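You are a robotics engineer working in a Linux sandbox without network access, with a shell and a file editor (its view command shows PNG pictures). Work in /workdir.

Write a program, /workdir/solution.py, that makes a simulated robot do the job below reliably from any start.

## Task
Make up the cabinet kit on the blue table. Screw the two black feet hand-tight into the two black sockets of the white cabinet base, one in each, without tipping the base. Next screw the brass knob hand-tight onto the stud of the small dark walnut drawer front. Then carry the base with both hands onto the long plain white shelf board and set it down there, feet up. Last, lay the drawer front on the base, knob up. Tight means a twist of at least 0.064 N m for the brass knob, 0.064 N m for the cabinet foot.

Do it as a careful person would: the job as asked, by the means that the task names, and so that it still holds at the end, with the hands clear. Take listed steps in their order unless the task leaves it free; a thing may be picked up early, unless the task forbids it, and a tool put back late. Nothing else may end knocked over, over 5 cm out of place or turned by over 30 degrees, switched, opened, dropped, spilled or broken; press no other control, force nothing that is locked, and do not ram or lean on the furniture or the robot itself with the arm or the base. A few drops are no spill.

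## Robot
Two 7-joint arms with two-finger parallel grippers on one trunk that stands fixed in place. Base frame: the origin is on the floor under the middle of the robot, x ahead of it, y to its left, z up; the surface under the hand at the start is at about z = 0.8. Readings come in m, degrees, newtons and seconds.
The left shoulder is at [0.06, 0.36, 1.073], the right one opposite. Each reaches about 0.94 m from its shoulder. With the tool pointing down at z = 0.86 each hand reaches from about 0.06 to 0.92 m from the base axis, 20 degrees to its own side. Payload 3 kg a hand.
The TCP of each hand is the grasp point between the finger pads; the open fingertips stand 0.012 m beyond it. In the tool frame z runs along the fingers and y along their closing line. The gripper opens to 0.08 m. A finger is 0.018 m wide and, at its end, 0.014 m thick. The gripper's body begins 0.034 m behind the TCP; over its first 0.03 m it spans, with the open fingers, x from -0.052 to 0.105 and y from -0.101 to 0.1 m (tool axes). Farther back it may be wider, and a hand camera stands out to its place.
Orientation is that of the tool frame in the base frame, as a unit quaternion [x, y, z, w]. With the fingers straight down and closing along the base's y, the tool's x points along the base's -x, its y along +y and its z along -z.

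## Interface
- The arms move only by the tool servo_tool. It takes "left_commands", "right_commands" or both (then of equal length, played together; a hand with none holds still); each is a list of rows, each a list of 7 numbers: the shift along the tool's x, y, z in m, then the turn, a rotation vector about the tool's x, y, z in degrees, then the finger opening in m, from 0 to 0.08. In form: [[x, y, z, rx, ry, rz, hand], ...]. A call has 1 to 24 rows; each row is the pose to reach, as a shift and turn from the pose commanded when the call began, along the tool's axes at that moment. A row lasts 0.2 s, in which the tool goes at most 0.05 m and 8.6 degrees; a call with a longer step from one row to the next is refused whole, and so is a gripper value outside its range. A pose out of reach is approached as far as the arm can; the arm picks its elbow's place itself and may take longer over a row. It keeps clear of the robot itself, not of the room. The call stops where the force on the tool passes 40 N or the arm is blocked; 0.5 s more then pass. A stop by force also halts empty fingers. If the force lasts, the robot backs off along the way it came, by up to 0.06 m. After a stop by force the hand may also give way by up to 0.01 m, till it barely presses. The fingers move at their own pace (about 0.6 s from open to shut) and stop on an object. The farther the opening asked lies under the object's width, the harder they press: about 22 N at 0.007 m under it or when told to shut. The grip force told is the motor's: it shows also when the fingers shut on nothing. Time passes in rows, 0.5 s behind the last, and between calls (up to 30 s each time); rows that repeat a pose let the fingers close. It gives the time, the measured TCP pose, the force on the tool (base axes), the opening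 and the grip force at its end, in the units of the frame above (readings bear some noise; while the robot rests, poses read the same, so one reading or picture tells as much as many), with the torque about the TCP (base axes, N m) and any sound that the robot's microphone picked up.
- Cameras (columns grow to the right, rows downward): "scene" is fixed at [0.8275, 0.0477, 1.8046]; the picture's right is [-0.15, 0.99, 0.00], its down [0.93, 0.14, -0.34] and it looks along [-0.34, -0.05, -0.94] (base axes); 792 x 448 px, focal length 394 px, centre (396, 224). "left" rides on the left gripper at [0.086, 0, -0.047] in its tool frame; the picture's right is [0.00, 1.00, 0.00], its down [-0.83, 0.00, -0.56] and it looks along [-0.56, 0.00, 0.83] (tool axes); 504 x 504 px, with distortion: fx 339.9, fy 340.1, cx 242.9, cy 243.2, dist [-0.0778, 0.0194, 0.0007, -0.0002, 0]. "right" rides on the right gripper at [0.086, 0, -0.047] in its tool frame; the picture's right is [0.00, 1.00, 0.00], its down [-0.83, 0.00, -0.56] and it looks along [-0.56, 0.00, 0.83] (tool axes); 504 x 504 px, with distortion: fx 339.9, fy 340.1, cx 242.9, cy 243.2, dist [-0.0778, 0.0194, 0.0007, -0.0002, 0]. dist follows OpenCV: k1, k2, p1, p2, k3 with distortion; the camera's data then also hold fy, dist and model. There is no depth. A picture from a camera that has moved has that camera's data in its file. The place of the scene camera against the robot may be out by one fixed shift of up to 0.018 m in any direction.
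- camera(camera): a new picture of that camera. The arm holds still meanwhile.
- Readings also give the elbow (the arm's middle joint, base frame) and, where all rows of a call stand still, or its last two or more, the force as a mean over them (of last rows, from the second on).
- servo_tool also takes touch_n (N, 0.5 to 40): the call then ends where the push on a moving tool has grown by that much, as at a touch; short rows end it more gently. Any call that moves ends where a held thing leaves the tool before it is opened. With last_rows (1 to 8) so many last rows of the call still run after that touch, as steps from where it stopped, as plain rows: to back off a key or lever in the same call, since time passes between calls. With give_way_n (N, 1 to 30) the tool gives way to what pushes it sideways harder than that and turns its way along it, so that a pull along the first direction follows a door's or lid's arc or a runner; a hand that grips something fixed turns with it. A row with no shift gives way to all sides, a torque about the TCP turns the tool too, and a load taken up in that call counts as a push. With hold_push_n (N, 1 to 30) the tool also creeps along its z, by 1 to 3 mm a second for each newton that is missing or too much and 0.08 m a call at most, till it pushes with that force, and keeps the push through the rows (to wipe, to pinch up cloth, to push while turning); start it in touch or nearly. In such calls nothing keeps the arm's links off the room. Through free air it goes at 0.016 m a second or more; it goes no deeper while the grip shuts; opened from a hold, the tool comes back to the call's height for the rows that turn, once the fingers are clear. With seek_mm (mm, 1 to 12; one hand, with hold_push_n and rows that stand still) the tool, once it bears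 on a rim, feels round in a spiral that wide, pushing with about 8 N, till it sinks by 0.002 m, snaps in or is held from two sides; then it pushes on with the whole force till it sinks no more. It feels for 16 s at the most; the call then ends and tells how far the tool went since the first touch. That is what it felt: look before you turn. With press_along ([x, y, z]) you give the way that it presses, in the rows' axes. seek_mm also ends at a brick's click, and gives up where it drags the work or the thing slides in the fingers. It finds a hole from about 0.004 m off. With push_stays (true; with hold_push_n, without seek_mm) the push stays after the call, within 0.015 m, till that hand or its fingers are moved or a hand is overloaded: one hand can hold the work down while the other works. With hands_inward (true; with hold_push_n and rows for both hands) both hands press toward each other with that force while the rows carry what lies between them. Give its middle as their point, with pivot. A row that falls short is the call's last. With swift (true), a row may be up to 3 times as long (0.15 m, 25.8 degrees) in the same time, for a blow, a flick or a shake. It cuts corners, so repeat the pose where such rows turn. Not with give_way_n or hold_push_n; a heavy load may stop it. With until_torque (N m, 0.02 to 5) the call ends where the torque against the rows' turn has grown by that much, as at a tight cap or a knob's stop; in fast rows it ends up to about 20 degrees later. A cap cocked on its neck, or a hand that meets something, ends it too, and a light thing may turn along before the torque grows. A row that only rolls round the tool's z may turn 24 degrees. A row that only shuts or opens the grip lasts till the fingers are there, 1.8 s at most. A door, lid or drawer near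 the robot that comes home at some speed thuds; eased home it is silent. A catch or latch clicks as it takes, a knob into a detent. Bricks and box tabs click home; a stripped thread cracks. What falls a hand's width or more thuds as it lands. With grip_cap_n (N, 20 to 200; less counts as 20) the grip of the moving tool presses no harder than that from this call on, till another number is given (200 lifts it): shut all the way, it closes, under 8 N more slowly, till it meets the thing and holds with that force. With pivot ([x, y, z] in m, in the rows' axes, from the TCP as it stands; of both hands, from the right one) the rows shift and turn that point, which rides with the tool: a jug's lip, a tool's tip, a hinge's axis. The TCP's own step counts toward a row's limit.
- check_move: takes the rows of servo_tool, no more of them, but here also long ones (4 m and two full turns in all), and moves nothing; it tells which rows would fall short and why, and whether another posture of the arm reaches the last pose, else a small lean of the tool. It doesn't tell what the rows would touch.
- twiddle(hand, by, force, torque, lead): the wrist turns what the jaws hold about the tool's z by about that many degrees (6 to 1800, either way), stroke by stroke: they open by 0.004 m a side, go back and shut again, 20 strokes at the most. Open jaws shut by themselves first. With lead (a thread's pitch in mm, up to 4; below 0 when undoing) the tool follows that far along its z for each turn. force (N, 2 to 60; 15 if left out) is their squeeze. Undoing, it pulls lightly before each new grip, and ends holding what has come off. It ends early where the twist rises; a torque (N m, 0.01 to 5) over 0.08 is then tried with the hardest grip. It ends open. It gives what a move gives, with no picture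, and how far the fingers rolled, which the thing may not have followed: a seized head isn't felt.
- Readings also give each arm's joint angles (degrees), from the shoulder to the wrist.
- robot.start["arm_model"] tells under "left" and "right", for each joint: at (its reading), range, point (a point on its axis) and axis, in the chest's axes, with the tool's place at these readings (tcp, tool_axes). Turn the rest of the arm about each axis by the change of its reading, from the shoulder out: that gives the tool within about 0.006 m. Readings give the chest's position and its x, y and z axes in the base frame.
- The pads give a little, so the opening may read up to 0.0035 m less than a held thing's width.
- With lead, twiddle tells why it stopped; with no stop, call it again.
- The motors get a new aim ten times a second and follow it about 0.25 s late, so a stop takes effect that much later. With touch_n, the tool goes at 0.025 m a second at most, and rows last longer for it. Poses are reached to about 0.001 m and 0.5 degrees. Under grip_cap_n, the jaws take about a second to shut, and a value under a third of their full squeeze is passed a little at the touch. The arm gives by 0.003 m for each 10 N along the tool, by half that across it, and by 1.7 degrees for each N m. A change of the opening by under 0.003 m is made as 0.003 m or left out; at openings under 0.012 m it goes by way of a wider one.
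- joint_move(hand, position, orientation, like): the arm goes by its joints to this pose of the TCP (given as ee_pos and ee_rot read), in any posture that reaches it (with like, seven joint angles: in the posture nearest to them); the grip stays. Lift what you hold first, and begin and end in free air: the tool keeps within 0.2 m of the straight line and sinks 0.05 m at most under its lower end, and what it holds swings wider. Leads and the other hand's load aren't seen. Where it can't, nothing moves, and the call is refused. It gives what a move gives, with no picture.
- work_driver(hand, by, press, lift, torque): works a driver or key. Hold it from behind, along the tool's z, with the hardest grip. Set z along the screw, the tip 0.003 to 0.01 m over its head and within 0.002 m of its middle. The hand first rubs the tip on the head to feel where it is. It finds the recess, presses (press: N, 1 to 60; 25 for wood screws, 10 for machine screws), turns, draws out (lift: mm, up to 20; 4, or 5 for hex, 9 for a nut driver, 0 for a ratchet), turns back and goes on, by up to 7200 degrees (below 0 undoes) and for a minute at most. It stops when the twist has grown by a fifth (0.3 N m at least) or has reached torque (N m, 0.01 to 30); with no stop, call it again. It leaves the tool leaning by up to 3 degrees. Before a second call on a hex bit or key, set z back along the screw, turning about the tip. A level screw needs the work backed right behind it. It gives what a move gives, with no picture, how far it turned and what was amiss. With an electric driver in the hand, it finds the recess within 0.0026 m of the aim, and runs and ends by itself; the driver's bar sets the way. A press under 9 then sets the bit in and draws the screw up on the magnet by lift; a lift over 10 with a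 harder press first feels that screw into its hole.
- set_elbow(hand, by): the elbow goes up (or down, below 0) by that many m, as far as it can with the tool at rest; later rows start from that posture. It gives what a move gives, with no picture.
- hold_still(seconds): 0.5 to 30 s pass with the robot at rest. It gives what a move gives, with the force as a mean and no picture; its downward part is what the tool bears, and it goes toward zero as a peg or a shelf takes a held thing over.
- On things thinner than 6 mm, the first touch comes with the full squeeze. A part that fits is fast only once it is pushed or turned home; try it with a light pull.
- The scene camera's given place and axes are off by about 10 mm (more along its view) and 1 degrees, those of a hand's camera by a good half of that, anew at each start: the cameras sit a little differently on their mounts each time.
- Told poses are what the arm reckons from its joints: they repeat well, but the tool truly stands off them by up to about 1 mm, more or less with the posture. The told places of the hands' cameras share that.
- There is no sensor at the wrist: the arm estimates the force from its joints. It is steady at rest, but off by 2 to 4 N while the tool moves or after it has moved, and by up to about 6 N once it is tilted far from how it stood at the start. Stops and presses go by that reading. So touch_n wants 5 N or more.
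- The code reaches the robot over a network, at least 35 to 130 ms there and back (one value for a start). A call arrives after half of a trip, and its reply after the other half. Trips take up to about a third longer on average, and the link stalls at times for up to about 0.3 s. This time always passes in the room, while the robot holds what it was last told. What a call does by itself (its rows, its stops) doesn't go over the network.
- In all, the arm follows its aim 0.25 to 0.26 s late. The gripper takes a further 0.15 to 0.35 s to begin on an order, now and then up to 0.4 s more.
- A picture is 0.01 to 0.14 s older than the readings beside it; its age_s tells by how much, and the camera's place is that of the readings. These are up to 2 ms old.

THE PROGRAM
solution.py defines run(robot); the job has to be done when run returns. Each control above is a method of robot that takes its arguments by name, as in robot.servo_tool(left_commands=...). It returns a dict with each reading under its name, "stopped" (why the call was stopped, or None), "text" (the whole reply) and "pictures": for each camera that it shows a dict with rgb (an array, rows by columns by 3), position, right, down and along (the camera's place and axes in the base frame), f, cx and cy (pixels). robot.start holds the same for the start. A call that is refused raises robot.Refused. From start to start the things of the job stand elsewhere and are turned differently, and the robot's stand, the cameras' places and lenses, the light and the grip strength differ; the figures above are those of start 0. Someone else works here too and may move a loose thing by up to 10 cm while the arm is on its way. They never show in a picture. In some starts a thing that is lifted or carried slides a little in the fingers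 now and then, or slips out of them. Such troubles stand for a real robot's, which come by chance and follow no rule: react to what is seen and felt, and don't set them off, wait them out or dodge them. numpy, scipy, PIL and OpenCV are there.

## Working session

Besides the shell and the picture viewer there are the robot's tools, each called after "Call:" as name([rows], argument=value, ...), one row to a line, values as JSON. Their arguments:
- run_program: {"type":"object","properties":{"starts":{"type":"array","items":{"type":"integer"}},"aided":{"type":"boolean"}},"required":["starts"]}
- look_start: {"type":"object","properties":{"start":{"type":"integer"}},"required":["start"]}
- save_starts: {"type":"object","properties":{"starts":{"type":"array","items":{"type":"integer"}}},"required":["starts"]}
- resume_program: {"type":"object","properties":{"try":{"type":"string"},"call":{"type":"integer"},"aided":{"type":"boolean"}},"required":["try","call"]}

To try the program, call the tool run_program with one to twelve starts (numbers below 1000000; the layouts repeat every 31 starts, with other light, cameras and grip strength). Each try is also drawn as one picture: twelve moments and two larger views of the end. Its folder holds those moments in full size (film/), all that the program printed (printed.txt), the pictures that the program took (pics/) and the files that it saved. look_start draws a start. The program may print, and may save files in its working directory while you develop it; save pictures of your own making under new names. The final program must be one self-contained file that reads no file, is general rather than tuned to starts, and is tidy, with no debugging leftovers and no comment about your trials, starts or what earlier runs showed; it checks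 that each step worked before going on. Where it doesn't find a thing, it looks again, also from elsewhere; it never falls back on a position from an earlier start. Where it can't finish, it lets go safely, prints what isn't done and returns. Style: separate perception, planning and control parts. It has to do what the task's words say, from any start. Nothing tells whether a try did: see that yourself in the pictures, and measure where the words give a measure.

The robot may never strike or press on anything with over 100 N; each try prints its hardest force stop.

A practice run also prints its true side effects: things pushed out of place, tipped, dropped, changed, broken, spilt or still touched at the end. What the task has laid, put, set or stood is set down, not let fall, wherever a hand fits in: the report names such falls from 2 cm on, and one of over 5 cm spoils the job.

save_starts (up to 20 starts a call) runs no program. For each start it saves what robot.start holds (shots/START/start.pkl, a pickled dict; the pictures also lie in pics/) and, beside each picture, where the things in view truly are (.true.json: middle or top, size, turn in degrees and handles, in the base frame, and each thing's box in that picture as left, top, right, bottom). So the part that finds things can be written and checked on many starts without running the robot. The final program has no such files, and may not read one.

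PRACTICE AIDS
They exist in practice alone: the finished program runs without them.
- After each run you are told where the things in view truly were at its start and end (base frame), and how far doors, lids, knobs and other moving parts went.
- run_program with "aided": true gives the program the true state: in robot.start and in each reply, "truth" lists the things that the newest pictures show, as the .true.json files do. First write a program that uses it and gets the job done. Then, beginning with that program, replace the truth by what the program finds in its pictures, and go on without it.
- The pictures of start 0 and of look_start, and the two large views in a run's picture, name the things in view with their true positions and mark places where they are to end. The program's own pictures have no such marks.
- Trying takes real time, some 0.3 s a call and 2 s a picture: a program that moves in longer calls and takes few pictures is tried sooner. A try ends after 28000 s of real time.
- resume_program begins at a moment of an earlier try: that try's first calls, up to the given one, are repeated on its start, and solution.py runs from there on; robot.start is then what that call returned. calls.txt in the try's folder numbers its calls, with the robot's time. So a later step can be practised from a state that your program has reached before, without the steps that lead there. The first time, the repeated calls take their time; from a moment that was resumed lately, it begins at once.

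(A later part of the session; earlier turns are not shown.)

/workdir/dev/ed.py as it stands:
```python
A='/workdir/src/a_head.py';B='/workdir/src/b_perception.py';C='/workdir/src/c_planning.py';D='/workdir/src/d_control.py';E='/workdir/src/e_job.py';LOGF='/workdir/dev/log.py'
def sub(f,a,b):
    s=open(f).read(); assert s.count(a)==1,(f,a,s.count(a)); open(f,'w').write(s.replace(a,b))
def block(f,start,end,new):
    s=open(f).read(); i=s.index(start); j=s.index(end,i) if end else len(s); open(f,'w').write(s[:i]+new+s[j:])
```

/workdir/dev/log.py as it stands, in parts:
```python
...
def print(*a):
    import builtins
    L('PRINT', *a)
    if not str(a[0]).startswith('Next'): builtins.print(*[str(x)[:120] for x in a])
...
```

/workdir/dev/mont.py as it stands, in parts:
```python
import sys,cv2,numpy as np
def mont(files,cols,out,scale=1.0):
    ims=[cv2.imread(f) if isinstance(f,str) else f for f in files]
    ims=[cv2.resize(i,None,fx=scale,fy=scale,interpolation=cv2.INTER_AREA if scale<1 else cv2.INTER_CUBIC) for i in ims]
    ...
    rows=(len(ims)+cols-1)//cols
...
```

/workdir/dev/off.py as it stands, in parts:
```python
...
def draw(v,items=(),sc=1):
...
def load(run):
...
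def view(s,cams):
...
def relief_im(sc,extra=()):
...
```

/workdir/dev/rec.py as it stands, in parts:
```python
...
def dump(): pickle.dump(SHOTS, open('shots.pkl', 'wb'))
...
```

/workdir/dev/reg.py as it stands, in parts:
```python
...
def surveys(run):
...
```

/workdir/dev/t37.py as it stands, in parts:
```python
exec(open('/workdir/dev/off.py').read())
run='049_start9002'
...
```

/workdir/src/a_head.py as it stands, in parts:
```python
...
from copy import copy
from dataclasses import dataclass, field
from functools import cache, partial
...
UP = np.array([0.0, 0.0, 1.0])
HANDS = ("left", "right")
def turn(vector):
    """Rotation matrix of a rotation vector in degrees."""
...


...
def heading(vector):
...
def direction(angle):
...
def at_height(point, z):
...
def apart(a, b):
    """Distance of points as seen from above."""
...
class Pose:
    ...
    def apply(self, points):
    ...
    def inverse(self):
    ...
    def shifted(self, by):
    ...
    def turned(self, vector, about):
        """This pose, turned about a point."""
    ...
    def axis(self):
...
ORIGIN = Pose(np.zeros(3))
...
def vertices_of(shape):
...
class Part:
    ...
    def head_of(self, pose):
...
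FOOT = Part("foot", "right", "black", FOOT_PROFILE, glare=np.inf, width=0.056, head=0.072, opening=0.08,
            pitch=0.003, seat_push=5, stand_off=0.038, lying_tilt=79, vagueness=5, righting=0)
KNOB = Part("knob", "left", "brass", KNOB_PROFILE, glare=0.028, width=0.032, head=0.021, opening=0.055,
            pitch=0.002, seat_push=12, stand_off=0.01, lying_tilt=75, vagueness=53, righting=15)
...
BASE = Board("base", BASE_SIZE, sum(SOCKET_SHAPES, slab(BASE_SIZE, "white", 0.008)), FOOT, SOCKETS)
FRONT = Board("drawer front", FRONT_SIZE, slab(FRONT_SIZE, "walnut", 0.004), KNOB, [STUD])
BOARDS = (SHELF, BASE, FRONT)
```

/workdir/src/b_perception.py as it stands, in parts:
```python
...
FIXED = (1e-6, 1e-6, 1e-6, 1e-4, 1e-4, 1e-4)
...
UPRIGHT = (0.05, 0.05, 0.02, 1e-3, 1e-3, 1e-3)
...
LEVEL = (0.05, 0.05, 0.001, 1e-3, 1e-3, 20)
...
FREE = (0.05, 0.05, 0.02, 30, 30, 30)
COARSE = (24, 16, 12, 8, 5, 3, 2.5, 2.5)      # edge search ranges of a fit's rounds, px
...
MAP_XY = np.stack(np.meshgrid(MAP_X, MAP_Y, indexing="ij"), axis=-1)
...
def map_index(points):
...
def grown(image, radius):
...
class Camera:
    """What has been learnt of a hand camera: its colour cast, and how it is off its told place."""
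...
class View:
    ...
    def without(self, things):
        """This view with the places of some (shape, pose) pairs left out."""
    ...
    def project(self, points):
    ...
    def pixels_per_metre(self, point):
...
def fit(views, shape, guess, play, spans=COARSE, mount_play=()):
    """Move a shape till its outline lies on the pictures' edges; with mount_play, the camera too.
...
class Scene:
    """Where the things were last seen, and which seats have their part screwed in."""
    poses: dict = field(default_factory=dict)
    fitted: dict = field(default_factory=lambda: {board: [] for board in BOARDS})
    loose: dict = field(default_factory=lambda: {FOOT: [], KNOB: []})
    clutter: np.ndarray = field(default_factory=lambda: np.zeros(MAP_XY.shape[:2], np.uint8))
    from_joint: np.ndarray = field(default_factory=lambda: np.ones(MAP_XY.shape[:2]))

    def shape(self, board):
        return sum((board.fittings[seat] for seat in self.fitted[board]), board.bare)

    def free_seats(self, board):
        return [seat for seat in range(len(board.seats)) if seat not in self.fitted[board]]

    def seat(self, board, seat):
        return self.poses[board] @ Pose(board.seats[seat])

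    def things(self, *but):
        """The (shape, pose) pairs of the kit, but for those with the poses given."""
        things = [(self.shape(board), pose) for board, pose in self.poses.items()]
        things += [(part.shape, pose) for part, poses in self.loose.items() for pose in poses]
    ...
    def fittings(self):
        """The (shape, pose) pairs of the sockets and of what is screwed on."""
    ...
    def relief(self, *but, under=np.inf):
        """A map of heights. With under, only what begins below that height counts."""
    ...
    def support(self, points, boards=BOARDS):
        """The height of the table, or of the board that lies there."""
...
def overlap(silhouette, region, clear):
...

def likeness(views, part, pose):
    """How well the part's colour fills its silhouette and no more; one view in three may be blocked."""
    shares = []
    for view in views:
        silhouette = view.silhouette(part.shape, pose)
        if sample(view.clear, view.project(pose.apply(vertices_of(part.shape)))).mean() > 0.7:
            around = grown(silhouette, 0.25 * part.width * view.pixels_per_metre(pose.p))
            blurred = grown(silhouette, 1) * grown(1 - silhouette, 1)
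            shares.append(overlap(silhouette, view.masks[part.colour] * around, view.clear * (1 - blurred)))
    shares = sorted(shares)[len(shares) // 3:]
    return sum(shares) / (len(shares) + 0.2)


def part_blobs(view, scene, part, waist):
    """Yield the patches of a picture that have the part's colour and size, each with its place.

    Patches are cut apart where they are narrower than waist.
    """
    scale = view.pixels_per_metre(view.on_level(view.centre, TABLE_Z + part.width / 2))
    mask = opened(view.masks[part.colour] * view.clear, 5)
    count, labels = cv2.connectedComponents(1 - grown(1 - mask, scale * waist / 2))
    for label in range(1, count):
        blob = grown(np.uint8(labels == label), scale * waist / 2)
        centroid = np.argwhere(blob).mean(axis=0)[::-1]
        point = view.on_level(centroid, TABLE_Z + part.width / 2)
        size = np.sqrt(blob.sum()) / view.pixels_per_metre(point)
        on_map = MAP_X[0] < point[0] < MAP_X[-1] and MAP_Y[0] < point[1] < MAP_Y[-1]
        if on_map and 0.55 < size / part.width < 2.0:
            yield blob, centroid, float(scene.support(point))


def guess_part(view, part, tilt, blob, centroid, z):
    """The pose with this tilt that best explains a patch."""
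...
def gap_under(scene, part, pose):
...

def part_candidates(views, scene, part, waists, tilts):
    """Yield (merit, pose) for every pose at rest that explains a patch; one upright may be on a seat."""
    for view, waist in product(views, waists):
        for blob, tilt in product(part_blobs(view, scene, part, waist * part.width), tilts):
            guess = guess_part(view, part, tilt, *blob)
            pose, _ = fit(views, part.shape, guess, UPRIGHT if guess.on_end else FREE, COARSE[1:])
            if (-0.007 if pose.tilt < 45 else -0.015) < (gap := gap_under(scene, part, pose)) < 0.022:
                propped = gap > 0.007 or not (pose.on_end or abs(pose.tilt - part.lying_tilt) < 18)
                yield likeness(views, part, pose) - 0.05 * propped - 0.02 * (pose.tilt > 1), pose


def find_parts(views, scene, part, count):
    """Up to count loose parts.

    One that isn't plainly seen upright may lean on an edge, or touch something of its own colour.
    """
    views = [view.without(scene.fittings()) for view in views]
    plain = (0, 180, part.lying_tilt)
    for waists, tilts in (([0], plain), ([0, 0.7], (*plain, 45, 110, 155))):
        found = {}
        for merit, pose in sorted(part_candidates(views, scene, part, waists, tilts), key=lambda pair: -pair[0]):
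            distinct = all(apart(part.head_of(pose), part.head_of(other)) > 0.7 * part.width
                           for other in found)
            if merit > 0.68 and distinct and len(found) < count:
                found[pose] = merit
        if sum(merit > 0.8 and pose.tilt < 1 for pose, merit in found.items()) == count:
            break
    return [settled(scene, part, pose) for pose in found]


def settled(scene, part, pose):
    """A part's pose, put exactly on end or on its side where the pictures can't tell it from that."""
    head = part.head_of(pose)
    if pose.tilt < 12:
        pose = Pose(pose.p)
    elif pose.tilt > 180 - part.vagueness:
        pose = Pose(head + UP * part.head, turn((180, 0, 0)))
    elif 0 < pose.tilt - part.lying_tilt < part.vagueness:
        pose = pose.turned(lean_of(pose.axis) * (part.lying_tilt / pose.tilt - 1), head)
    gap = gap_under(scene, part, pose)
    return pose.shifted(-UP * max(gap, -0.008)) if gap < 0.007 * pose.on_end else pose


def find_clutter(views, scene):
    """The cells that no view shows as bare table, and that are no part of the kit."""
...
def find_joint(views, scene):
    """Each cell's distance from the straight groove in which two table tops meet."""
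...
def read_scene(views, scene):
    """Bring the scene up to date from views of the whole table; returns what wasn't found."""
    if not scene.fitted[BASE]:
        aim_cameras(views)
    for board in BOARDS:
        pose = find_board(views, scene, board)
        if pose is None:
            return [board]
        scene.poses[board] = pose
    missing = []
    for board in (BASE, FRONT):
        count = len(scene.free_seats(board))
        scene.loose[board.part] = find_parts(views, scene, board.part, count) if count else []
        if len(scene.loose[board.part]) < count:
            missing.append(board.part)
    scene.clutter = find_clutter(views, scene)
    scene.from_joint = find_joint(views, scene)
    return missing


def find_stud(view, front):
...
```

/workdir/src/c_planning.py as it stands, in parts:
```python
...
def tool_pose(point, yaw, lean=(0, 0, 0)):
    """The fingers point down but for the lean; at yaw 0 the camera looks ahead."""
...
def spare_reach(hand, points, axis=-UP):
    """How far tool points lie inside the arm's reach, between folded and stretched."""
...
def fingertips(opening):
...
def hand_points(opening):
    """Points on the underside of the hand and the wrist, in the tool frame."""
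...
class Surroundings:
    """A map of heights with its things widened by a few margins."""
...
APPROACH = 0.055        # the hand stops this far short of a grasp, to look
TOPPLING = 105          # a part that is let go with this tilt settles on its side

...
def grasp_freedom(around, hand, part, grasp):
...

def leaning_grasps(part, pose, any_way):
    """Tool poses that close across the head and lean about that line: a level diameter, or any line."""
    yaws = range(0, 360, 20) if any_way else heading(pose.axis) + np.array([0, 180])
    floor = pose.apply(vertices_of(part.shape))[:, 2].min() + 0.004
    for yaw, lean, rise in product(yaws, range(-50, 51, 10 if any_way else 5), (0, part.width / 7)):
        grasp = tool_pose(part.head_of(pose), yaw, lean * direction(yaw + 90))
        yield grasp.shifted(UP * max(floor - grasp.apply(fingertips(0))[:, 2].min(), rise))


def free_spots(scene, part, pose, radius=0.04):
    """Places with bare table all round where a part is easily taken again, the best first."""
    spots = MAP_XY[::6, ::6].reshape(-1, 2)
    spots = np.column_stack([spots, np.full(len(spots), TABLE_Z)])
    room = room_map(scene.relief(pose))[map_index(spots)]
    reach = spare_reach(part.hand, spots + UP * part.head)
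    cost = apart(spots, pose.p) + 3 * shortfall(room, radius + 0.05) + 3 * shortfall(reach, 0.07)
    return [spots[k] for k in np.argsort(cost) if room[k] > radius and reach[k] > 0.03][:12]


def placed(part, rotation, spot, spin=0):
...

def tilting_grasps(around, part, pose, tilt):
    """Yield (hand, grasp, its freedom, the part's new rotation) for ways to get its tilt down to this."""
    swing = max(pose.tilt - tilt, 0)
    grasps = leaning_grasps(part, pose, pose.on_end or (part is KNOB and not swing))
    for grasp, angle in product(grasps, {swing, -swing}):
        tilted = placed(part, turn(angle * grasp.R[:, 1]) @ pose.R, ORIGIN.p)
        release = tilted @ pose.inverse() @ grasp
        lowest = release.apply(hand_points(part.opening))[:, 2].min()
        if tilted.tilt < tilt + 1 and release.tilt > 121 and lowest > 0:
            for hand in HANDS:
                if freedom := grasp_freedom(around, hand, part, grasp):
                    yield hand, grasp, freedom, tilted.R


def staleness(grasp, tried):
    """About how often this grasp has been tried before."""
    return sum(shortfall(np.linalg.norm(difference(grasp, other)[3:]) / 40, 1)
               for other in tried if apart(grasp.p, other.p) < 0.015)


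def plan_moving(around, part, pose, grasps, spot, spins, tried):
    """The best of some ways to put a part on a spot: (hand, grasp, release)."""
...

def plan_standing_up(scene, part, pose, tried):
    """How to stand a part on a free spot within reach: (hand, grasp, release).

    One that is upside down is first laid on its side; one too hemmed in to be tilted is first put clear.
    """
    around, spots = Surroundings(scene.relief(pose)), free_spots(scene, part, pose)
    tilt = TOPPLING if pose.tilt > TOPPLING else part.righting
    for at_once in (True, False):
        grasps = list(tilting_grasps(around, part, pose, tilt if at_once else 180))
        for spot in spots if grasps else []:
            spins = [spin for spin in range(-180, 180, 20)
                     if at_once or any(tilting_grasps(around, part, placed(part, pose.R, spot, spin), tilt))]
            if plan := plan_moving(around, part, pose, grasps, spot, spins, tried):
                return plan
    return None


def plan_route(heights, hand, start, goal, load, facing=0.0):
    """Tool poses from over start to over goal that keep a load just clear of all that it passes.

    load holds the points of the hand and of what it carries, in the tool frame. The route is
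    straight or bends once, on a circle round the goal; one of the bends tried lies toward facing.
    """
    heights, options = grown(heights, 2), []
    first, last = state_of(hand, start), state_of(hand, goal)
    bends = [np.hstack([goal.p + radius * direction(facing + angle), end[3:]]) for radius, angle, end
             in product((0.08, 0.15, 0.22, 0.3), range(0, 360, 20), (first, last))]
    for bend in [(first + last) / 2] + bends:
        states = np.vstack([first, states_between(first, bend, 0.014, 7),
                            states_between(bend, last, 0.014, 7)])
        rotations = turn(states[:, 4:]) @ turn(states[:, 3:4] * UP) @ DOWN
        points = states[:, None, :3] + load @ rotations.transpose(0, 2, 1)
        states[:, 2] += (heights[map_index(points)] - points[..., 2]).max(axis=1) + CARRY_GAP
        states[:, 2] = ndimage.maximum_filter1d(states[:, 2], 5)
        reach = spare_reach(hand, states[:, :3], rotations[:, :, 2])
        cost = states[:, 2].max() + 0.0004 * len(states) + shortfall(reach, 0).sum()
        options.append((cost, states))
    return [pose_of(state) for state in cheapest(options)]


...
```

```bash
cd /workdir && grep -E 'truth|scene|PRINT' runs/055_start14/log.txt | grep -n '' | grep -E 'TEST DROP|truth' | tail -8; grep scene runs/055_start14/log.txt | tail -1 | cut -c1-260; cd dev; cat > t43.py <<'EOF'
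from off import *
ims=[]
for run,pt in (('055_start8',(0.592,-0.122,0.846)),('055_start25',(0.63,-0.089,0.846)),('055_start14',(0.68,-0.17,0.84)),('055_start30',(0.809,-0.217,0.822)),('055_start11',(0.782,-0.267,0.822))):
    S=load(run); c={h:Camera() for h in HANDS}; [view(s,c) for s in S[:2]]
    V=[view(s,c) for s in S[-12:]]; k=0
    for v in V:
        u=v.project(np.array(pt)).astype(int)
        if 30<u[0]<474 and 30<u[1]<474 and k<8:
            im=np.pad(draw(v),((60,60),(60,60),(0,0)))[u[1]:u[1]+120,u[0]:u[0]+120]; ims.append(im); k+=1
    ims+=[np.zeros((120,120,3),np.uint8)]*(8-k)
mont(ims,8,'/tmp/m.png',1.3)
EOF
python3 t43.py
```

```text
154:      truth foot [0.575, -0.24, 0.822] 54.0 79
155:PRINT Setback: TEST DROP
156:      truth foot [0.577, -0.239, 0.822] 43.0 79
159:      truth foot [0.66, -0.258, 0.848] 102.0 16
160:      truth foot [0.66, -0.258, 0.842] 102.0 16
161:      truth foot [0.662, -0.25, 0.84] 99.0 5
162:      truth foot [0.665, -0.247, 0.839] 99.0 1
163:      truth foot [0.665, -0.247, 0.839] 99.0 0
  scene [] 6.7 s | shelf [0.4004 0.0002 0.8   ] 90.1 tilt 0.0 | base [ 0.6986 -0.0133  0.8   ] 89.4 tilt 0.0 | drawer front [0.7913 0.2817 0.8   ] 4.9 tilt 0.0 | foot [ 0.5677 -0.2024  0.8135] tilt 71 like 0.71 | knob [0.7003 0.2004 0.8   ] tilt 0 like 0.91
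```

View /tmp/m.png

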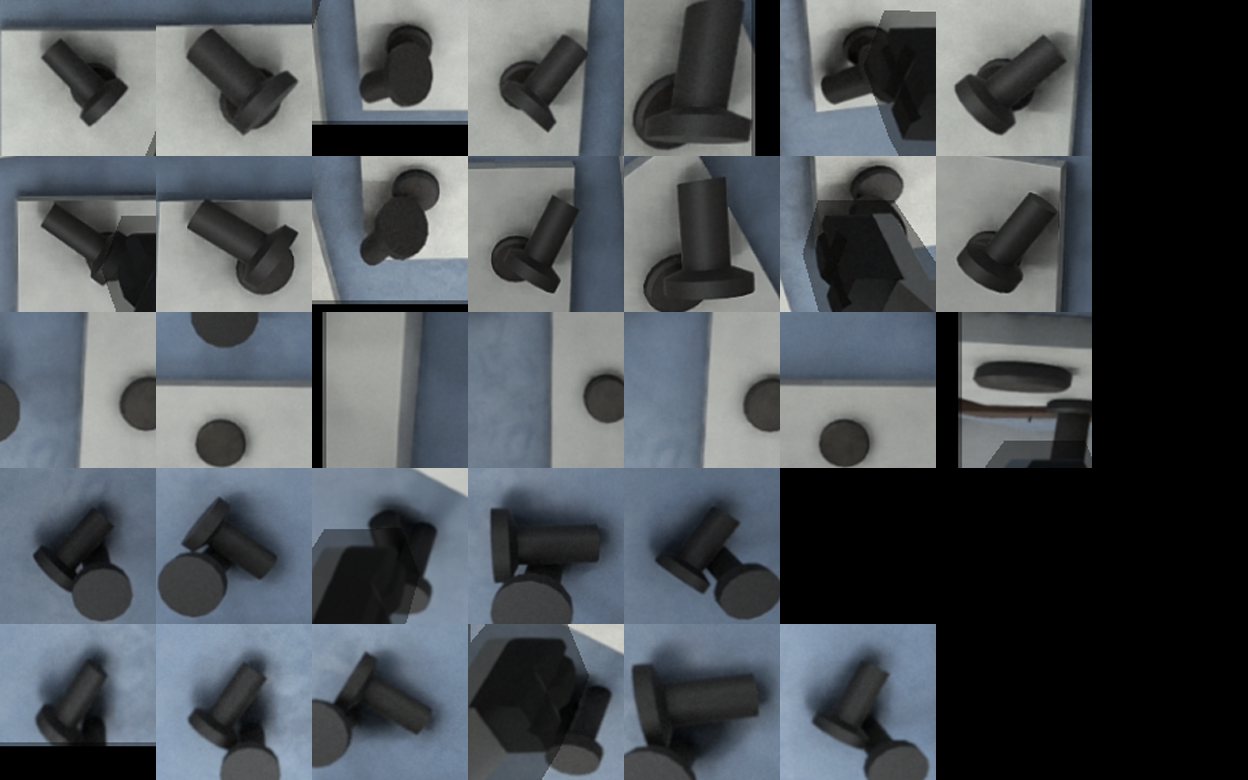

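```bash
cd /workdir/dev; cat > mkcases.py <<'EOF'
# collects the logged surveys with a fallen part into one file
from reg import *
cases=[]
for run in sys.argv[2:]:
    seen={}; first=None
    for shots,S,c,sc,loose,close in surveys(run):
        if first is None:
            first=Scene(); read_scene([view(S[k],c) for k in shots],first)
        for part in (FOOT,KNOB):
            ts=[t for p,t in loose if p is part]
            key=(tuple(sorted(tuple(np.round(t['centre'],2)) for t in ts if t['tilt']>3)),len(shots))
            if not key[0] or key in seen: continue
            seen[key]=1
            cases.append(dict(tag=f"{run[:3]}_{run[9:]}s{shots[0]}+{len(shots)}",part=part.name,truth=ts,clutter=first.clutter,
               shots=[{**S[k],'pictures':{h:{**p,'rgb':cv2.imencode('.png',p['rgb'])[1]} for h,p in S[k]['pictures'].items()}} for k in shots],
               cams={h:(x.gains,x.mount.p,x.mount.R) for h,x in c.items()},poses={b.name:(p.p,p.R) for b,p in sc.poses.items()},fitted={b.name:f for b,f in sc.fitted.items()}))
pickle.dump(cases,open(sys.argv[1],'wb')); print(len(cases))
EOF
cat >> off.py <<'EOF'
def opencase(k):
    c={h:Camera() for h in HANDS}
    for h,(g,p,R) in k['cams'].items(): c[h].gains=g; c[h].mount=Pose(p,R); c[h].placed=c[h].aimed=True
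    V=[view({**s,'pictures':{h:{**p,'rgb':cv2.imdecode(p['rgb'],1)} for h,p in s['pictures'].items()}},c) for s in k['shots']]
    sc=Scene(); sc.clutter=k['clutter']
    for b in BOARDS: sc.poses[b]=Pose(*k['poses'][b.name]); sc.fitted[b]=list(k['fitted'][b.name])
    part=FOOT if k['part']=='foot' else KNOB
    return V,sc,part,len(sc.free_seats(BASE if part is FOOT else FRONT))
def centre(part,p): return p.apply(UP*part.profile[-1][1]/2)
EOF
export OMP_NUM_THREADS=1 OPENBLAS_NUM_THREADS=1
python3 mkcases.py /tmp/cases_a.pkl 055_start{8,25,14,19,30,5,11,2} & python3 mkcases.py /tmp/cases_b.pkl 028_start5{2,3,4,5} 030_start{10,13,4,6,8,9} 031_start{10,13,15,8,9} 032_start{16,17,19,20} 053_start{133,201}; wait
cat > t44.py <<'EOF'
from off import *
K=pickle.load(open('/tmp/cases_a.pkl','rb'))
for k in K[int(sys.argv[1])::2]:
    V,sc,part,count=opencase(k); W=[v.without(sc.fittings()) for v in V]
    t=[t for t in k['truth'] if t['tilt']>3][-1]
    gs=[Pose(np.array(t['centre'])-R[:,2]*0.039,R) for R in [turn(t['tilt']*direction(w)) for w in range(0,360,30)]]
    q,s=max((fit(W,part.shape,g,LEVEL,COARSE[1:]) for g in gs),key=lambda f:f[1])
    C=[(m,p,fit(W,part.shape,p,FIXED,(2.5,))[1]) for m,p in sorted(part_candidates(W,sc,part,[0,0.7],(0,180,79,45,110,155)),key=lambda x:-x[0])[:60]]
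    near=[c for c in C if apart(centre(part,c[1]),t['centre'])<0.008 and c[1].axis@q.axis>0.95]
    false=[c for c in C if all(apart(centre(part,c[1]),u['centre'])>0.06 for u in k['truth'])]
    f=lambda c: f"{c[0]:.2f}/{c[2]:.2f}"
    print(k['tag'],t['tilt'],f"true {likeness(W,part,q):.2f}/{s:.2f}",'near',len(near),near and f(near[0]),'false',false and (f(false[0])+' '+f(max(false,key=lambda c:c[0]+c[2]))),flush=True)
EOF
timeout 560 python3 t44.py 0 > /tmp/r1.txt & timeout 560 python3 t44.py 1 > /tmp/r2.txt; wait; sort /tmp/r1.txt /tmp/r2.txt
```

```text
34
39
Still running in the background as job /tmp/bash_jobs.1000/b97ee2905597 (pid 14669).
```

```bash
sort /tmp/r1.txt /tmp/r2.txt
```

```text
055_11s8+12 79 true 0.71/0.62 near 1 0.69/0.60 false 0.62/0.28 0.56/0.38
055_11s8+6 79 true 0.68/0.71 near 1 0.66/0.66 false 0.65/0.58 0.65/0.58
055_14s281+6 90 true 0.78/0.74 near 17 0.76/0.73 false 0.63/0.49 0.63/0.49
055_14s304+12 65 true 0.76/0.75 near 21 0.74/0.76 false 0.63/0.36 0.63/0.39
055_14s350+6 79 true 0.78/0.69 near 7 0.76/0.70 false 0.65/0.51 0.65/0.51
055_14s365+6 79 true 0.70/0.72 near 10 0.69/0.58 false 0.66/0.42 0.64/0.47
055_14s8+12 69 true 0.68/0.96 near 6 0.66/0.97 false 0.65/0.26 0.65/0.26
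055_14s8+6 69 true 0.00/0.99 near 4 -0.02/0.98 false 0.65/0.37 0.64/0.45
055_19s14+12 79 true 0.81/0.70 near 11 0.79/0.70 false 0.63/0.27 0.53/0.47
055_19s8+6 79 true 0.81/0.73 near 9 0.79/0.71 false 0.64/0.20 0.63/0.37
055_25s8+12 69 true 0.68/0.95 near 8 0.67/0.95 false 0.63/0.22 0.62/0.42
055_25s8+6 69 true 0.68/0.96 near 6 0.66/0.96 false 0.64/0.29 0.62/0.58
055_2s113+6 79 true 0.82/0.87 near 5 0.81/0.86 false 0.67/0.48 0.61/0.60
055_2s120+6 79 true 0.79/0.76 near 6 0.77/0.77 false 0.67/0.42 0.66/0.55
055_2s127+6 79 true 0.85/0.92 near 11 0.84/0.92 false 0.65/0.55 0.64/0.56
055_2s142+6 79 true 0.82/0.91 near 11 0.80/0.87 false 0.64/0.54 0.64/0.59
055_2s149+6 79 true 0.86/0.95 near 6 0.85/0.96 false 0.69/0.50 0.65/0.57
055_2s16+12 99 true 0.80/0.81 near 30 0.77/0.73 false 0.66/0.34 0.66/0.34
055_2s164+6 95 true 0.78/0.77 near 15 0.77/0.76 false 0.65/0.43 0.65/0.57
055_2s45+12 79 true 0.74/0.83 near 24 0.73/0.82 false 0.64/0.18 0.63/0.42
055_2s58+6 79 true 0.85/0.87 near 9 0.83/0.86 false 0.69/0.56 0.69/0.56
055_2s98+6 89 true 0.75/0.88 near 16 0.73/0.87 false 0.68/0.52 0.68/0.52
055_30s23+6 180 true 0.86/1.00 near 13 0.84/0.98 false 0.64/0.36 0.63/0.40
055_30s30+12 180 true 0.91/0.99 near 25 0.89/0.99 false 0.63/0.30 0.63/0.30
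055_30s43+6 79 true 0.82/0.83 near 9 0.82/0.81 false 0.64/0.35 0.57/0.48
055_30s58+12 79 true 0.68/0.67 near 3 0.66/0.66 false 0.64/0.31 0.61/0.33
055_30s58+6 79 true 0.64/0.66 near 1 0.61/0.65 false 0.63/0.39 0.63/0.39
055_30s8+6 79 true 0.87/0.86 near 18 0.85/0.86 false 0.62/0.40 0.57/0.46
055_5s104+6 94 true 0.82/0.76 near 13 0.80/0.76 false 0.66/0.45 0.66/0.45
055_5s23+12 69 true 0.00/0.93 near 0 [] false 0.61/0.32 0.61/0.32
055_5s23+6 69 true 0.00/0.99 near 0 [] false 0.63/0.28 0.46/0.55
055_5s8+6 89 true 0.73/0.99 near 11 0.71/1.00 false 0.62/0.31 0.50/0.55
055_8s15+12 69 true 0.00/0.86 near 0 [] false 0.66/0.16 0.61/0.30
055_8s8+6 69 true 0.00/0.91 near 0 [] false 0.71/0.27 0.61/0.42
```

```bash
cd /workdir/dev; cat > p14.py <<'EOF'
from ed import *
block(B,"def likeness(","def part_blobs(",'''def likeness(views, part, pose):
    """How well the part's colour fills its silhouette and no more; one view in three may be blocked."""
    shares = []
    for view in views:
        silhouette, size = view.silhouette(part.shape, pose), part.width * view.pixels_per_metre(pose.p)
        if np.sum(silhouette * view.clear) > 0.25 * size ** 2:
            around = grown(silhouette, 0.25 * size)
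            blurred = grown(silhouette, 1) * grown(1 - silhouette, 1)
            shares.append(overlap(silhouette, view.masks[part.colour] * around, view.clear * (1 - blurred)))
    shares = sorted(shares)[len(shares) // 3:]
    return sum(shares) / (len(shares) + 0.2)


''')
sub(B,'''        if on_map and 0.55 < size / part.width < 2.0:''','''        if on_map and not scene.is_foreign(point) and 0.55 < size / part.width < 2.0:''')
block(B,"def part_candidates(","def settled(",'''def part_candidates(views, scene, part, waists, tilts):
    """Yield (merit, pose) for every pose at rest that explains a patch; one upright may be on a seat."""
    for view, waist in product(views, waists):
        for blob, tilt in product(part_blobs(view, scene, part, waist * part.width), tilts):
            guess = guess_part(view, part, tilt, *blob)
            pose, score = fit(views, part.shape, guess, UPRIGHT if guess.on_end else FREE, COARSE[1:])
            gap = gap_under(scene, part, pose)
            if (-0.007 if pose.tilt < 45 else -0.015) < gap < 0.022 and not scene.is_foreign(part.head_of(pose)):
                propped = gap > 0.007 or not (pose.on_end or abs(pose.tilt - part.lying_tilt) < 18)
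                merit = 0.7 * likeness(views, part, pose) + 0.3 * score
                yield merit - 0.05 * propped - 0.02 * (pose.tilt > 1), pose


def find_part(views, scene, part):
    """The plainest loose part of a kind, or None.

    One that isn't seen upright at once may lean on an edge, or touch something of its own colour.
    """
    usual = (0, 180, part.lying_tilt)
    for waists, tilts in (([0], usual), ([0, 0.7], (*usual, 45, 110, 155))):
        merit, pose = max(part_candidates(views, scene, part, waists, tilts),
                          key=lambda candidate: candidate[0], default=(0, None))
        if merit > 0.82 and pose.tilt < 1:
            break
    return pose if merit > 0.62 else None


def find_parts(views, scene, part, count):
    views, found = [view.without(scene.fittings()) for view in views], []
    while len(found) < count and (pose := find_part(views, scene, part)):
        found.append(settled(scene, part, pose))
        views = [view.without([(part.shape, pose)]) for view in views]
    return found


''')
sub(B,'''    from_joint: np.ndarray = field(default_factory=lambda: np.ones(MAP_XY.shape[:2]))
''','''    from_joint: np.ndarray = field(default_factory=lambda: np.ones(MAP_XY.shape[:2]))
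    past_clutter: list = field(default_factory=list)    # as mapped whenever the whole kit was found

    def is_foreign(self, point):
        """Whether something other than the kit has been at this place all along."""
        return bool(self.past_clutter) and all(clutter[map_index(point)] for clutter in self.past_clutter)
''')
sub(B,"find_parts(views, scene, board.part, count) if count else []","find_parts(views, scene, board.part, count)")
sub(B,'''    scene.from_joint = find_joint(views, scene)
''','''    scene.from_joint = find_joint(views, scene)
    if not missing:
        scene.past_clutter.append(scene.clutter)
''')
sub('/workdir/dev/off.py',"sc.clutter=k['clutter']","sc.clutter=k['clutter']; sc.past_clutter=[sc.clutter]")
EOF
python3 p14.py
cat > t45.py <<'EOF'
import off
from off import *
_pc=off.part_candidates; ALL=[]
def pc(*a):
    r=list(_pc(*a)); ALL.append(r); return r
off.part_candidates=pc
K=sum((pickle.load(open(f'/tmp/cases_{x}.pkl','rb')) for x in sys.argv[2]),[])
for k in K[int(sys.argv[1])::2]:
    V,sc,part,count=opencase(k); ALL.clear(); t0=time.time()
    found=find_parts(V,sc,part,count); C=sum(ALL,[]); dt=time.time()-t0; s=k['tag']+' '+part.name[0]
    for t in k['truth']:
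        p=min(found,key=lambda p:apart(centre(part,p),t['centre']),default=None)
        if p is None or apart(centre(part,p),t['centre'])>0.02: s+=f" {t['tilt']}:MISSED"; continue
        m=max(c[0] for c in C if apart(centre(part,c[1]),t['centre'])<0.02)
        wrong=max([c[0] for c in C if apart(centre(part,c[1]),t['centre'])<0.02 and abs(settled(sc,part,c[1]).tilt-t['tilt'])>20],default=0)
        e=np.linalg.norm(centre(part,p)-t['centre'])*1000
        if t['tilt']>3 or p.tilt>1 or e>4: s+=f" {t['tilt']}:{p.tilt:.0f} e{e:.0f} {m:.2f}/{wrong:.2f}"
    false=max([c[0] for c in C if all(apart(centre(part,c[1]),u['centre'])>0.06 for u in k['truth'])],default=0)
    print(s,f"F{false:.2f} {dt:.0f}s",flush=True)
EOF
cat > par.sh <<'EOF'
cd /workdir/dev; export OMP_NUM_THREADS=1 OPENBLAS_NUM_THREADS=1; f=$1; shift
timeout 570 python3 $f 0 "$@" > /tmp/r1.txt 2>&1 & timeout 570 python3 $f 1 "$@" > /tmp/r2.txt 2>&1; wait; sort /tmp/r1.txt /tmp/r2.txt | paste - - -
EOF
bash par.sh t45.py ab
```

```text
028_52s28+6 f 79:78 e1 0.87/0.49 F0.50 6s	028_52s8+6 f 63:64 e2 0.84/0.51 F0.50 6s	028_52s8+6 k 74:75 e2 0.80/0.70 F0.00 4s
028_53s65+6 k 75:75 e0 0.84/0.73 F0.00 4s	028_53s8+6 f 79:78 e1 0.88/0.71 F0.66 3s	028_53s8+6 k 74:75 e1 0.82/0.72 F0.00 4s
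028_54s8+6 f 79:77 e1 0.84/0.45 F0.57 5s	028_54s8+6 k 74:75 e2 0.86/0.72 F0.00 4s	028_55s8+6 f 79:78 e1 0.85/0.00 F0.55 4s
030_10s16+6 k 180:180 e2 0.91/0.69 F0.00 4s	030_10s24+12 k 74:75 e2 0.84/0.76 F0.00 5s	030_10s8+6 k 180:180 e1 0.91/0.65 F0.00 4s
030_13s31+6 k 180:180 e1 0.90/0.69 F0.00 4s	030_13s8+6 k 74:75 e2 0.78/0.67 F0.00 2s	030_4s15+6 k 74:75 e1 0.76/0.63 F0.00 2s
030_4s22+6 k 74:75 e1 0.77/0.64 F0.00 2s	030_4s8+6 k 74:74 e2 0.75/0.61 F0.00 2s	030_6s15+6 k 74:70 e1 0.82/0.71 F0.00 6s
030_8s15+6 k 74:75 e1 0.77/0.65 F0.00 2s	030_9s8+6 k 74:75 e3 0.81/0.67 F0.00 3s	031_10s15+6 k 74:75 e2 0.81/0.67 F0.00 6s
031_10s8+6 k 74:75 e2 0.85/0.69 F0.00 6s	031_13s15+6 k 180:180 e1 0.91/0.69 F0.00 5s	031_13s22+6 k 74:75 e1 0.83/0.71 F0.00 4s
031_15s8+12 k 180:180 e2 0.75/0.61 F0.00 4s	031_15s8+6 k 180:180 e2 0.78/0.58 F0.00 2s	031_8s22+6 k 74:75 e1 0.83/0.73 F0.00 6s
031_8s31+6 k 74:75 e1 0.82/0.72 F0.00 5s	031_8s8+6 k 180:180 e1 0.89/0.85 F0.00 6s	031_9s8+6 k 74:75 e1 0.84/0.73 F0.00 6s
032_16s8+6 k 74:75 e2 0.83/0.72 F0.00 4s	032_17s8+6 k 74:75 e1 0.85/0.75 F0.00 5s	032_19s15+6 k 74:75 e1 0.79/0.65 F0.00 3s
032_19s8+6 k 74:75 e2 0.77/0.67 F0.00 2s	032_20s15+6 k 75:75 e1 0.84/0.72 F0.00 6s	053_133s35+6 f 79:79 e1 0.86/0.47 F0.47 2s
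053_201s30+6 f 79:79 e2 0.80/0.56 F0.47 7s	053_201s37+12 f 79:79 e2 0.80/0.52 F0.41 26s	053_201s9+6 f 79:79 e1 0.89/0.31 F0.49 6s
055_11s8+12 f 79:77 e2 0.78/0.64 F0.40 21s	055_11s8+6 f 79:75 e3 0.77/0.69 F0.29 6s	055_14s281+6 f 90:90 e1 0.75/0.46 F0.51 8s
055_14s304+12 f 65:66 e1 0.75/0.47 F0.43 25s	055_14s350+6 f 79:79 e1 0.74/0.58 F0.46 4s	055_14s365+6 f 79:79 e1 0.68/0.54 F0.22 3s
055_14s8+12 f 69:69 e1 0.90/0.54 F0.43 19s	055_14s8+6 f 69:68 e1 0.89/0.56 F0.42 5s	055_19s14+12 f 79:79 e1 0.78/0.58 F0.43 18s
055_19s8+6 f 79:79 e1 0.77/0.59 F0.42 4s	055_25s8+12 f 69:69 e2 0.79/0.49 F0.44 22s	055_25s8+6 f 69:69 e2 0.76/0.50 F0.58 8s
055_2s113+6 f 79:76 e1 0.82/0.70 F0.46 2s	055_2s120+6 f 79:79 e1 0.77/0.60 F0.43 2s	055_2s127+6 f 79:79 e0 0.86/0.42 F0.45 3s
055_2s142+6 f 79:79 e1 0.82/0.47 F0.42 3s	055_2s149+6 f 79:79 e1 0.88/0.47 F0.59 3s	055_2s16+12 f 99:95 e2 0.75/0.55 F0.43 28s
055_2s164+6 f 95:95 e1 0.76/0.47 F0.39 6s	055_2s45+12 f 79:79 e1 0.75/0.50 F0.51 24s	055_2s58+6 f 79:78 e1 0.85/0.43 F0.40 4s
055_2s98+6 f 89:90 e1 0.76/0.54 F0.44 5s	055_30s23+6 f 180:180 e1 0.90/0.64 F0.49 6s	055_30s30+12 f 180:180 e0 0.92/0.58 F0.42 22s
055_30s43+6 f 79:77 e1 0.82/0.36 F0.52 5s	055_30s58+12 f 79:75 e2 0.80/0.71 F0.44 20s	055_30s58+6 f 79:77 e2 0.76/0.57 F0.39 6s
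055_30s8+6 f 79:78 e1 0.85/0.54 F0.52 10s	055_5s104+6 f 94:93 e2 0.78/0.63 F0.57 8s	055_5s23+12 f 69:69 e2 0.81/0.50 F0.48 21s
055_5s23+6 f 69:69 e2 0.80/0.46 F0.52 6s	055_5s8+6 f 89:88 e1 0.81/0.58 F0.64 7s	055_8s15+12 f 69:69 e1 0.78/0.49 F0.41 26s
055_8s8+6 f 69:69 e1 0.78/0.49 F0.42 7s		
```

```bash
cd /workdir/dev; sed -i 's/return pose if merit > 0.62 else None/return pose if merit > 0.64 else None/' ../src/b_perception.py
cat > mkfalls.py <<'EOF'
from off import *
K=pickle.load(open('/tmp/cases_a.pkl','rb')); rng=np.random.default_rng(1); out=[]
PTS=np.vstack([vertices_of(FOOT.shape)[::2]]+[vertices_of(FOOT.shape[:1])[:36:2]+UP*z for z in (0.015,0.03,0.045)])
def hits(things,pose):
    P=pose.apply(PTS)
    for shape,at in things:
        L=at.inverse().apply(P)
        for pc in shape:
            if ((L@pc.planes[:,:3].T+pc.planes[:,3]).max(axis=1)<-0.0007).any(): return True
    return False
def lying(xy,way,z):
    R=turn(78.9*direction(way)); return Pose(at_height(xy,z-(vertices_of(FOOT.shape)@R[2]).min()),R)
for k in K:
    if k['tag'] not in ('055_8s8+6','055_25s8+6','055_19s8+6','055_30s8+6','055_14s350+6','055_2s149+6'): continue
    V,sc,part,count=opencase(k); sc.loose[FOOT]=find_parts(V,sc,FOOT,count); sc.loose[KNOB]=find_parts(V,sc,KNOB,1); sc.clutter=find_clutter(V,sc)
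    sc.loose[FOOT]=[p for p in sc.loose[FOOT] if p.tilt<1]; things=sc.things(); falls=[]
    seat=max(sc.free_seats(BASE),key=lambda s:spare_reach('right',sc.seat(BASE,s).p)); s=sc.seat(BASE,seat).p
    while len(falls)<(60 if sc.fitted[BASE] else 30):
        xy=s+rng.normal(0,0.07,3)+[0,-0.03,0]; p=lying(xy,rng.uniform(0,360),float(sc.support(xy)))
        if hits(things,p) or sc.support(FOOT.head_of(p))!=sc.support(p.p): continue
        sign=rng.choice([-1,1]); apex=p.apply(-UP*0.0739)
        for _ in range(int(rng.uniform(0,200))):
            q=p.turned(UP*sign,apex)
            if hits(things,q) or sc.support(FOOT.head_of(q))!=sc.support(q.p): break
            p=q
        falls.append((p.p,p.R))
    out.append(dict(tag=k['tag'],poses=k['poses'],fitted=k['fitted'],clutter=sc.clutter,loose={q.name:[(p.p,p.R) for p in ps] for q,ps in sc.loose.items()},falls=falls))
pickle.dump(out,open('/tmp/falls.pkl','wb'))
EOF
python3 mkfalls.py
cat >> off.py <<'EOF'
def fallscene(k):
    sc=Scene(); sc.clutter=k['clutter']
    for b in BOARDS: sc.poses[b]=Pose(*k['poses'][b.name]); sc.fitted[b]=list(k['fitted'][b.name])
    for q in (FOOT,KNOB): sc.loose[q]=[Pose(*x) for x in k['loose'][q.name]]
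    return sc
EOF
cat > t46.py <<'EOF'
from off import *
K=pickle.load(open('/tmp/falls.pkl','rb')); half=int(sys.argv[1])
for i,k in enumerate(K):
    if i%2!=half: continue
    sc=fallscene(k); n=[0,0,0]; marks=[]; t0=time.time(); worst=0
    for f in k['falls']:
        p=Pose(*f); sc.loose[FOOT].append(p); t1=time.time()
        plan=plan_standing_up(sc,FOOT,p,{h:[] for h in HANDS}); sc.loose[FOOT].pop(); r=0; worst=max(worst,time.time()-t1)
        if plan is None:
            s2=fallscene(k); s2.loose[FOOT]=[p]; r=1 if sc.loose[FOOT] and plan_standing_up(s2,FOOT,p,{h:[] for h in HANDS}) else 2
            marks.append((p.apply(np.vstack([vertices_of(FOOT.shape)[::2],np.linspace(0,0.07,15)[:,None]*UP])),(0,0,255) if r==2 else (255,255,255)))
        n[r]+=1
    print(k['tag'],n,f"{time.time()-t0:.0f}s worst {worst:.0f}s"); cv2.imwrite(f'/tmp/f{i}.png',relief_im(sc,marks)[130:470,40:460])
EOF
bash par.sh t46.py; python3 mont.py 3 /tmp/m.png 1 /tmp/f[0-5].png
```

```text
055_14s350+6 [54, 0, 6] 10s worst 0s	055_19s8+6 [30, 0, 0] 5s worst 0s	055_25s8+6 [30, 0, 0] 6s worst 1s
055_2s149+6 [52, 0, 8] 9s worst 0s	055_30s8+6 [27, 2, 1] 5s worst 0s	055_8s8+6 [30, 0, 0] 4s worst 0s
```

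View /tmp/m.png

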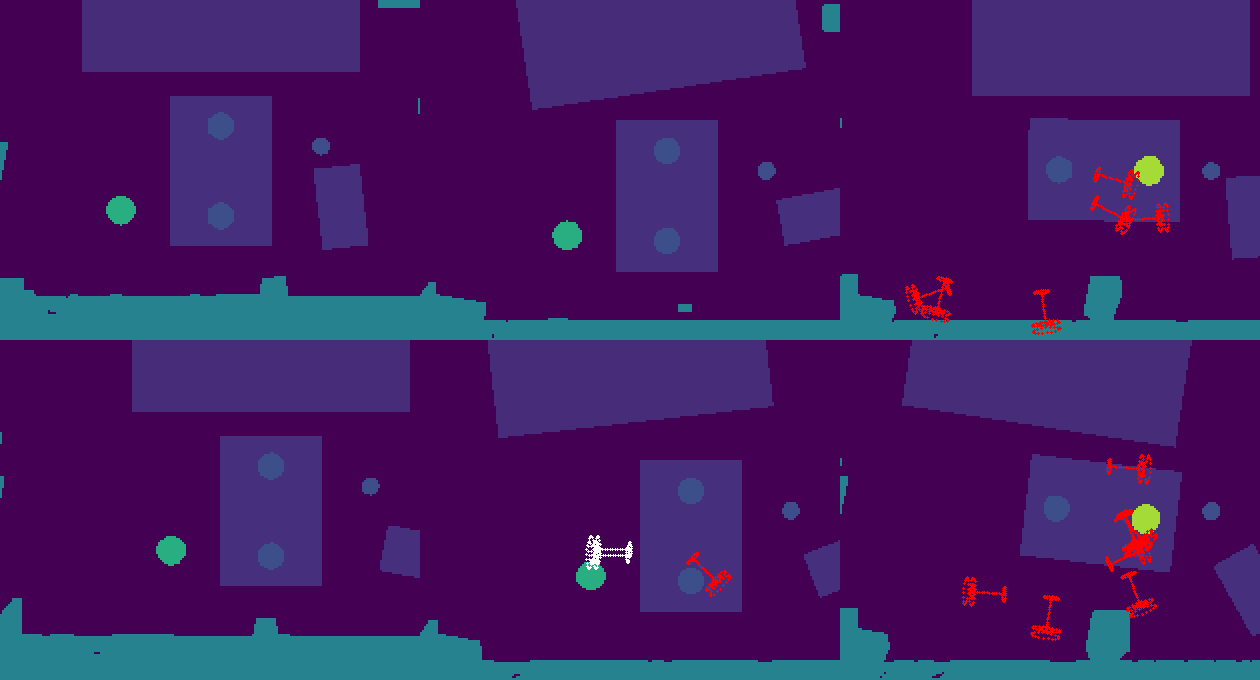

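```bash
cd /workdir/dev; cat > p15.py <<'EOF'
from ed import *
block(C,"def leaning_grasps(","def free_spots(",'''def leaning_grasps(part, pose, any_way, cants):
    """Yield (tool pose, hinge) for grasps that lean about a level diameter of the head, or any level line.

    They close along that hinge, unless they are canted to one side.
    """
    yaws = range(0, 360, 20) if any_way else heading(pose.axis) + np.array([0, 180])
    floor, head = pose.apply(vertices_of(part.shape))[:, 2].min() + 0.004, part.head_of(pose)
    for yaw, lean, rise in product(yaws, range(-50, 51, 10 if any_way else 5), (0, part.width / 7)):
        hinge = direction(yaw + 90)
        grasp = tool_pose(head, yaw, lean * hinge)
        grasp = grasp.shifted(UP * max(floor - grasp.apply(fingertips(0))[:, 2].min(), rise))
        if (grasp.inverse() @ pose).apply(vertices_of(part.shape))[:, 2].min() > -0.03 or part is not FOOT_BY_STEM:
            for cant in cants:
                yield grasp.turned(cant * pose.axis, head), hinge


''')
block(C,"def tilting_grasps(","def staleness(",'''def tilting_grasps(around, part, pose, tilt, cants=(0,)):
    """Yield (hand, grasp, its freedom, the part's new rotation) for ways to get its tilt down to this."""
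    swing = max(pose.tilt - tilt, 0)
    grasps = leaning_grasps(part, pose, pose.on_end or (part is KNOB and not swing), cants)
    for (grasp, hinge), angle in product(grasps, {swing, -swing}):
        tilted = placed(part, turn(angle * hinge) @ pose.R, ORIGIN.p)
        release = tilted @ pose.inverse() @ grasp
        lowest = release.apply(hand_points(part.opening))[:, 2].min()
        if tilted.tilt < tilt + 1 and release.tilt > 121 and lowest > 0:
            for hand in HANDS:
                if freedom := grasp_freedom(around, hand, part, grasp):
                    yield hand, grasp, freedom, tilted.R


''')
block(C,"def plan_standing_up(","def plan_route(",'''def plan_standing_up(scene, part, pose, tried):
    """How to stand a part on a free spot within reach: (hand, grasp, release).

    One that is upside down is first laid on its side; one too hemmed in to be tilted is first put clear.
    """
    around, spots = Surroundings(scene.relief(pose)), free_spots(scene, part, pose)
    tilt = TOPPLING if pose.tilt > TOPPLING else part.righting
    ways = [(part, tilt, [0]), (part, tilt, CANTS), (part, 180, CANTS)] + [(FOOT_BY_STEM, 180, CANTS)] * (part is FOOT)
    for k, (hold, new_tilt, cants) in enumerate(ways):
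        grasps = list(tilting_grasps(around, hold, pose, new_tilt, cants))
        for spot in spots if grasps else []:
            spins = [spin for spin in range(-180, 180, 20)
                     if new_tilt == tilt or any(tilting_grasps(around, part, placed(part, pose.R, spot, spin), tilt))]
            if plan := plan_moving(around, hold, pose, grasps, spot, spins, tried):
                return (*plan, k)
    return None


''')
sub(C,"TOPPLING = 105 ","CANTS = (0, -12, 12, -22, 22)\nFOOT_BY_STEM = replace(FOOT, width=0.03, head=0.028, opening=0.044)\nTOPPLING = 105 ")
sub(A,"import dataclass, field","import dataclass, field, replace")
EOF
cp -r ../src /tmp/src_p14; python3 p15.py; sed -i 's/n=\[0,0,0\];/n=[0,0,0]; W=[0]*5;/; s/        n\[r\]+=1/        n[r]+=1\n        if plan: W[plan[-1]]+=1/; s/print(k\[.tag.\],n,/print(k["tag"],n,W,/' t46.py; bash par.sh t46.py; python3 mont.py 3 /tmp/m.png 1 /tmp/f[245].png
```

```text
055_14s350+6 [58, 0, 2] [31, 7, 18, 2, 0] 18s worst 2s	055_19s8+6 [30, 0, 0] [26, 1, 3, 0, 0] 6s worst 1s	055_25s8+6 [30, 0, 0] [21, 5, 4, 0, 0] 6s worst 1s
055_2s149+6 [56, 0, 4] [37, 5, 12, 2, 0] 18s worst 3s	055_30s8+6 [30, 0, 0] [22, 3, 3, 2, 0] 6s worst 1s	055_8s8+6 [30, 0, 0] [28, 1, 1, 0, 0] 4s worst 1s
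```

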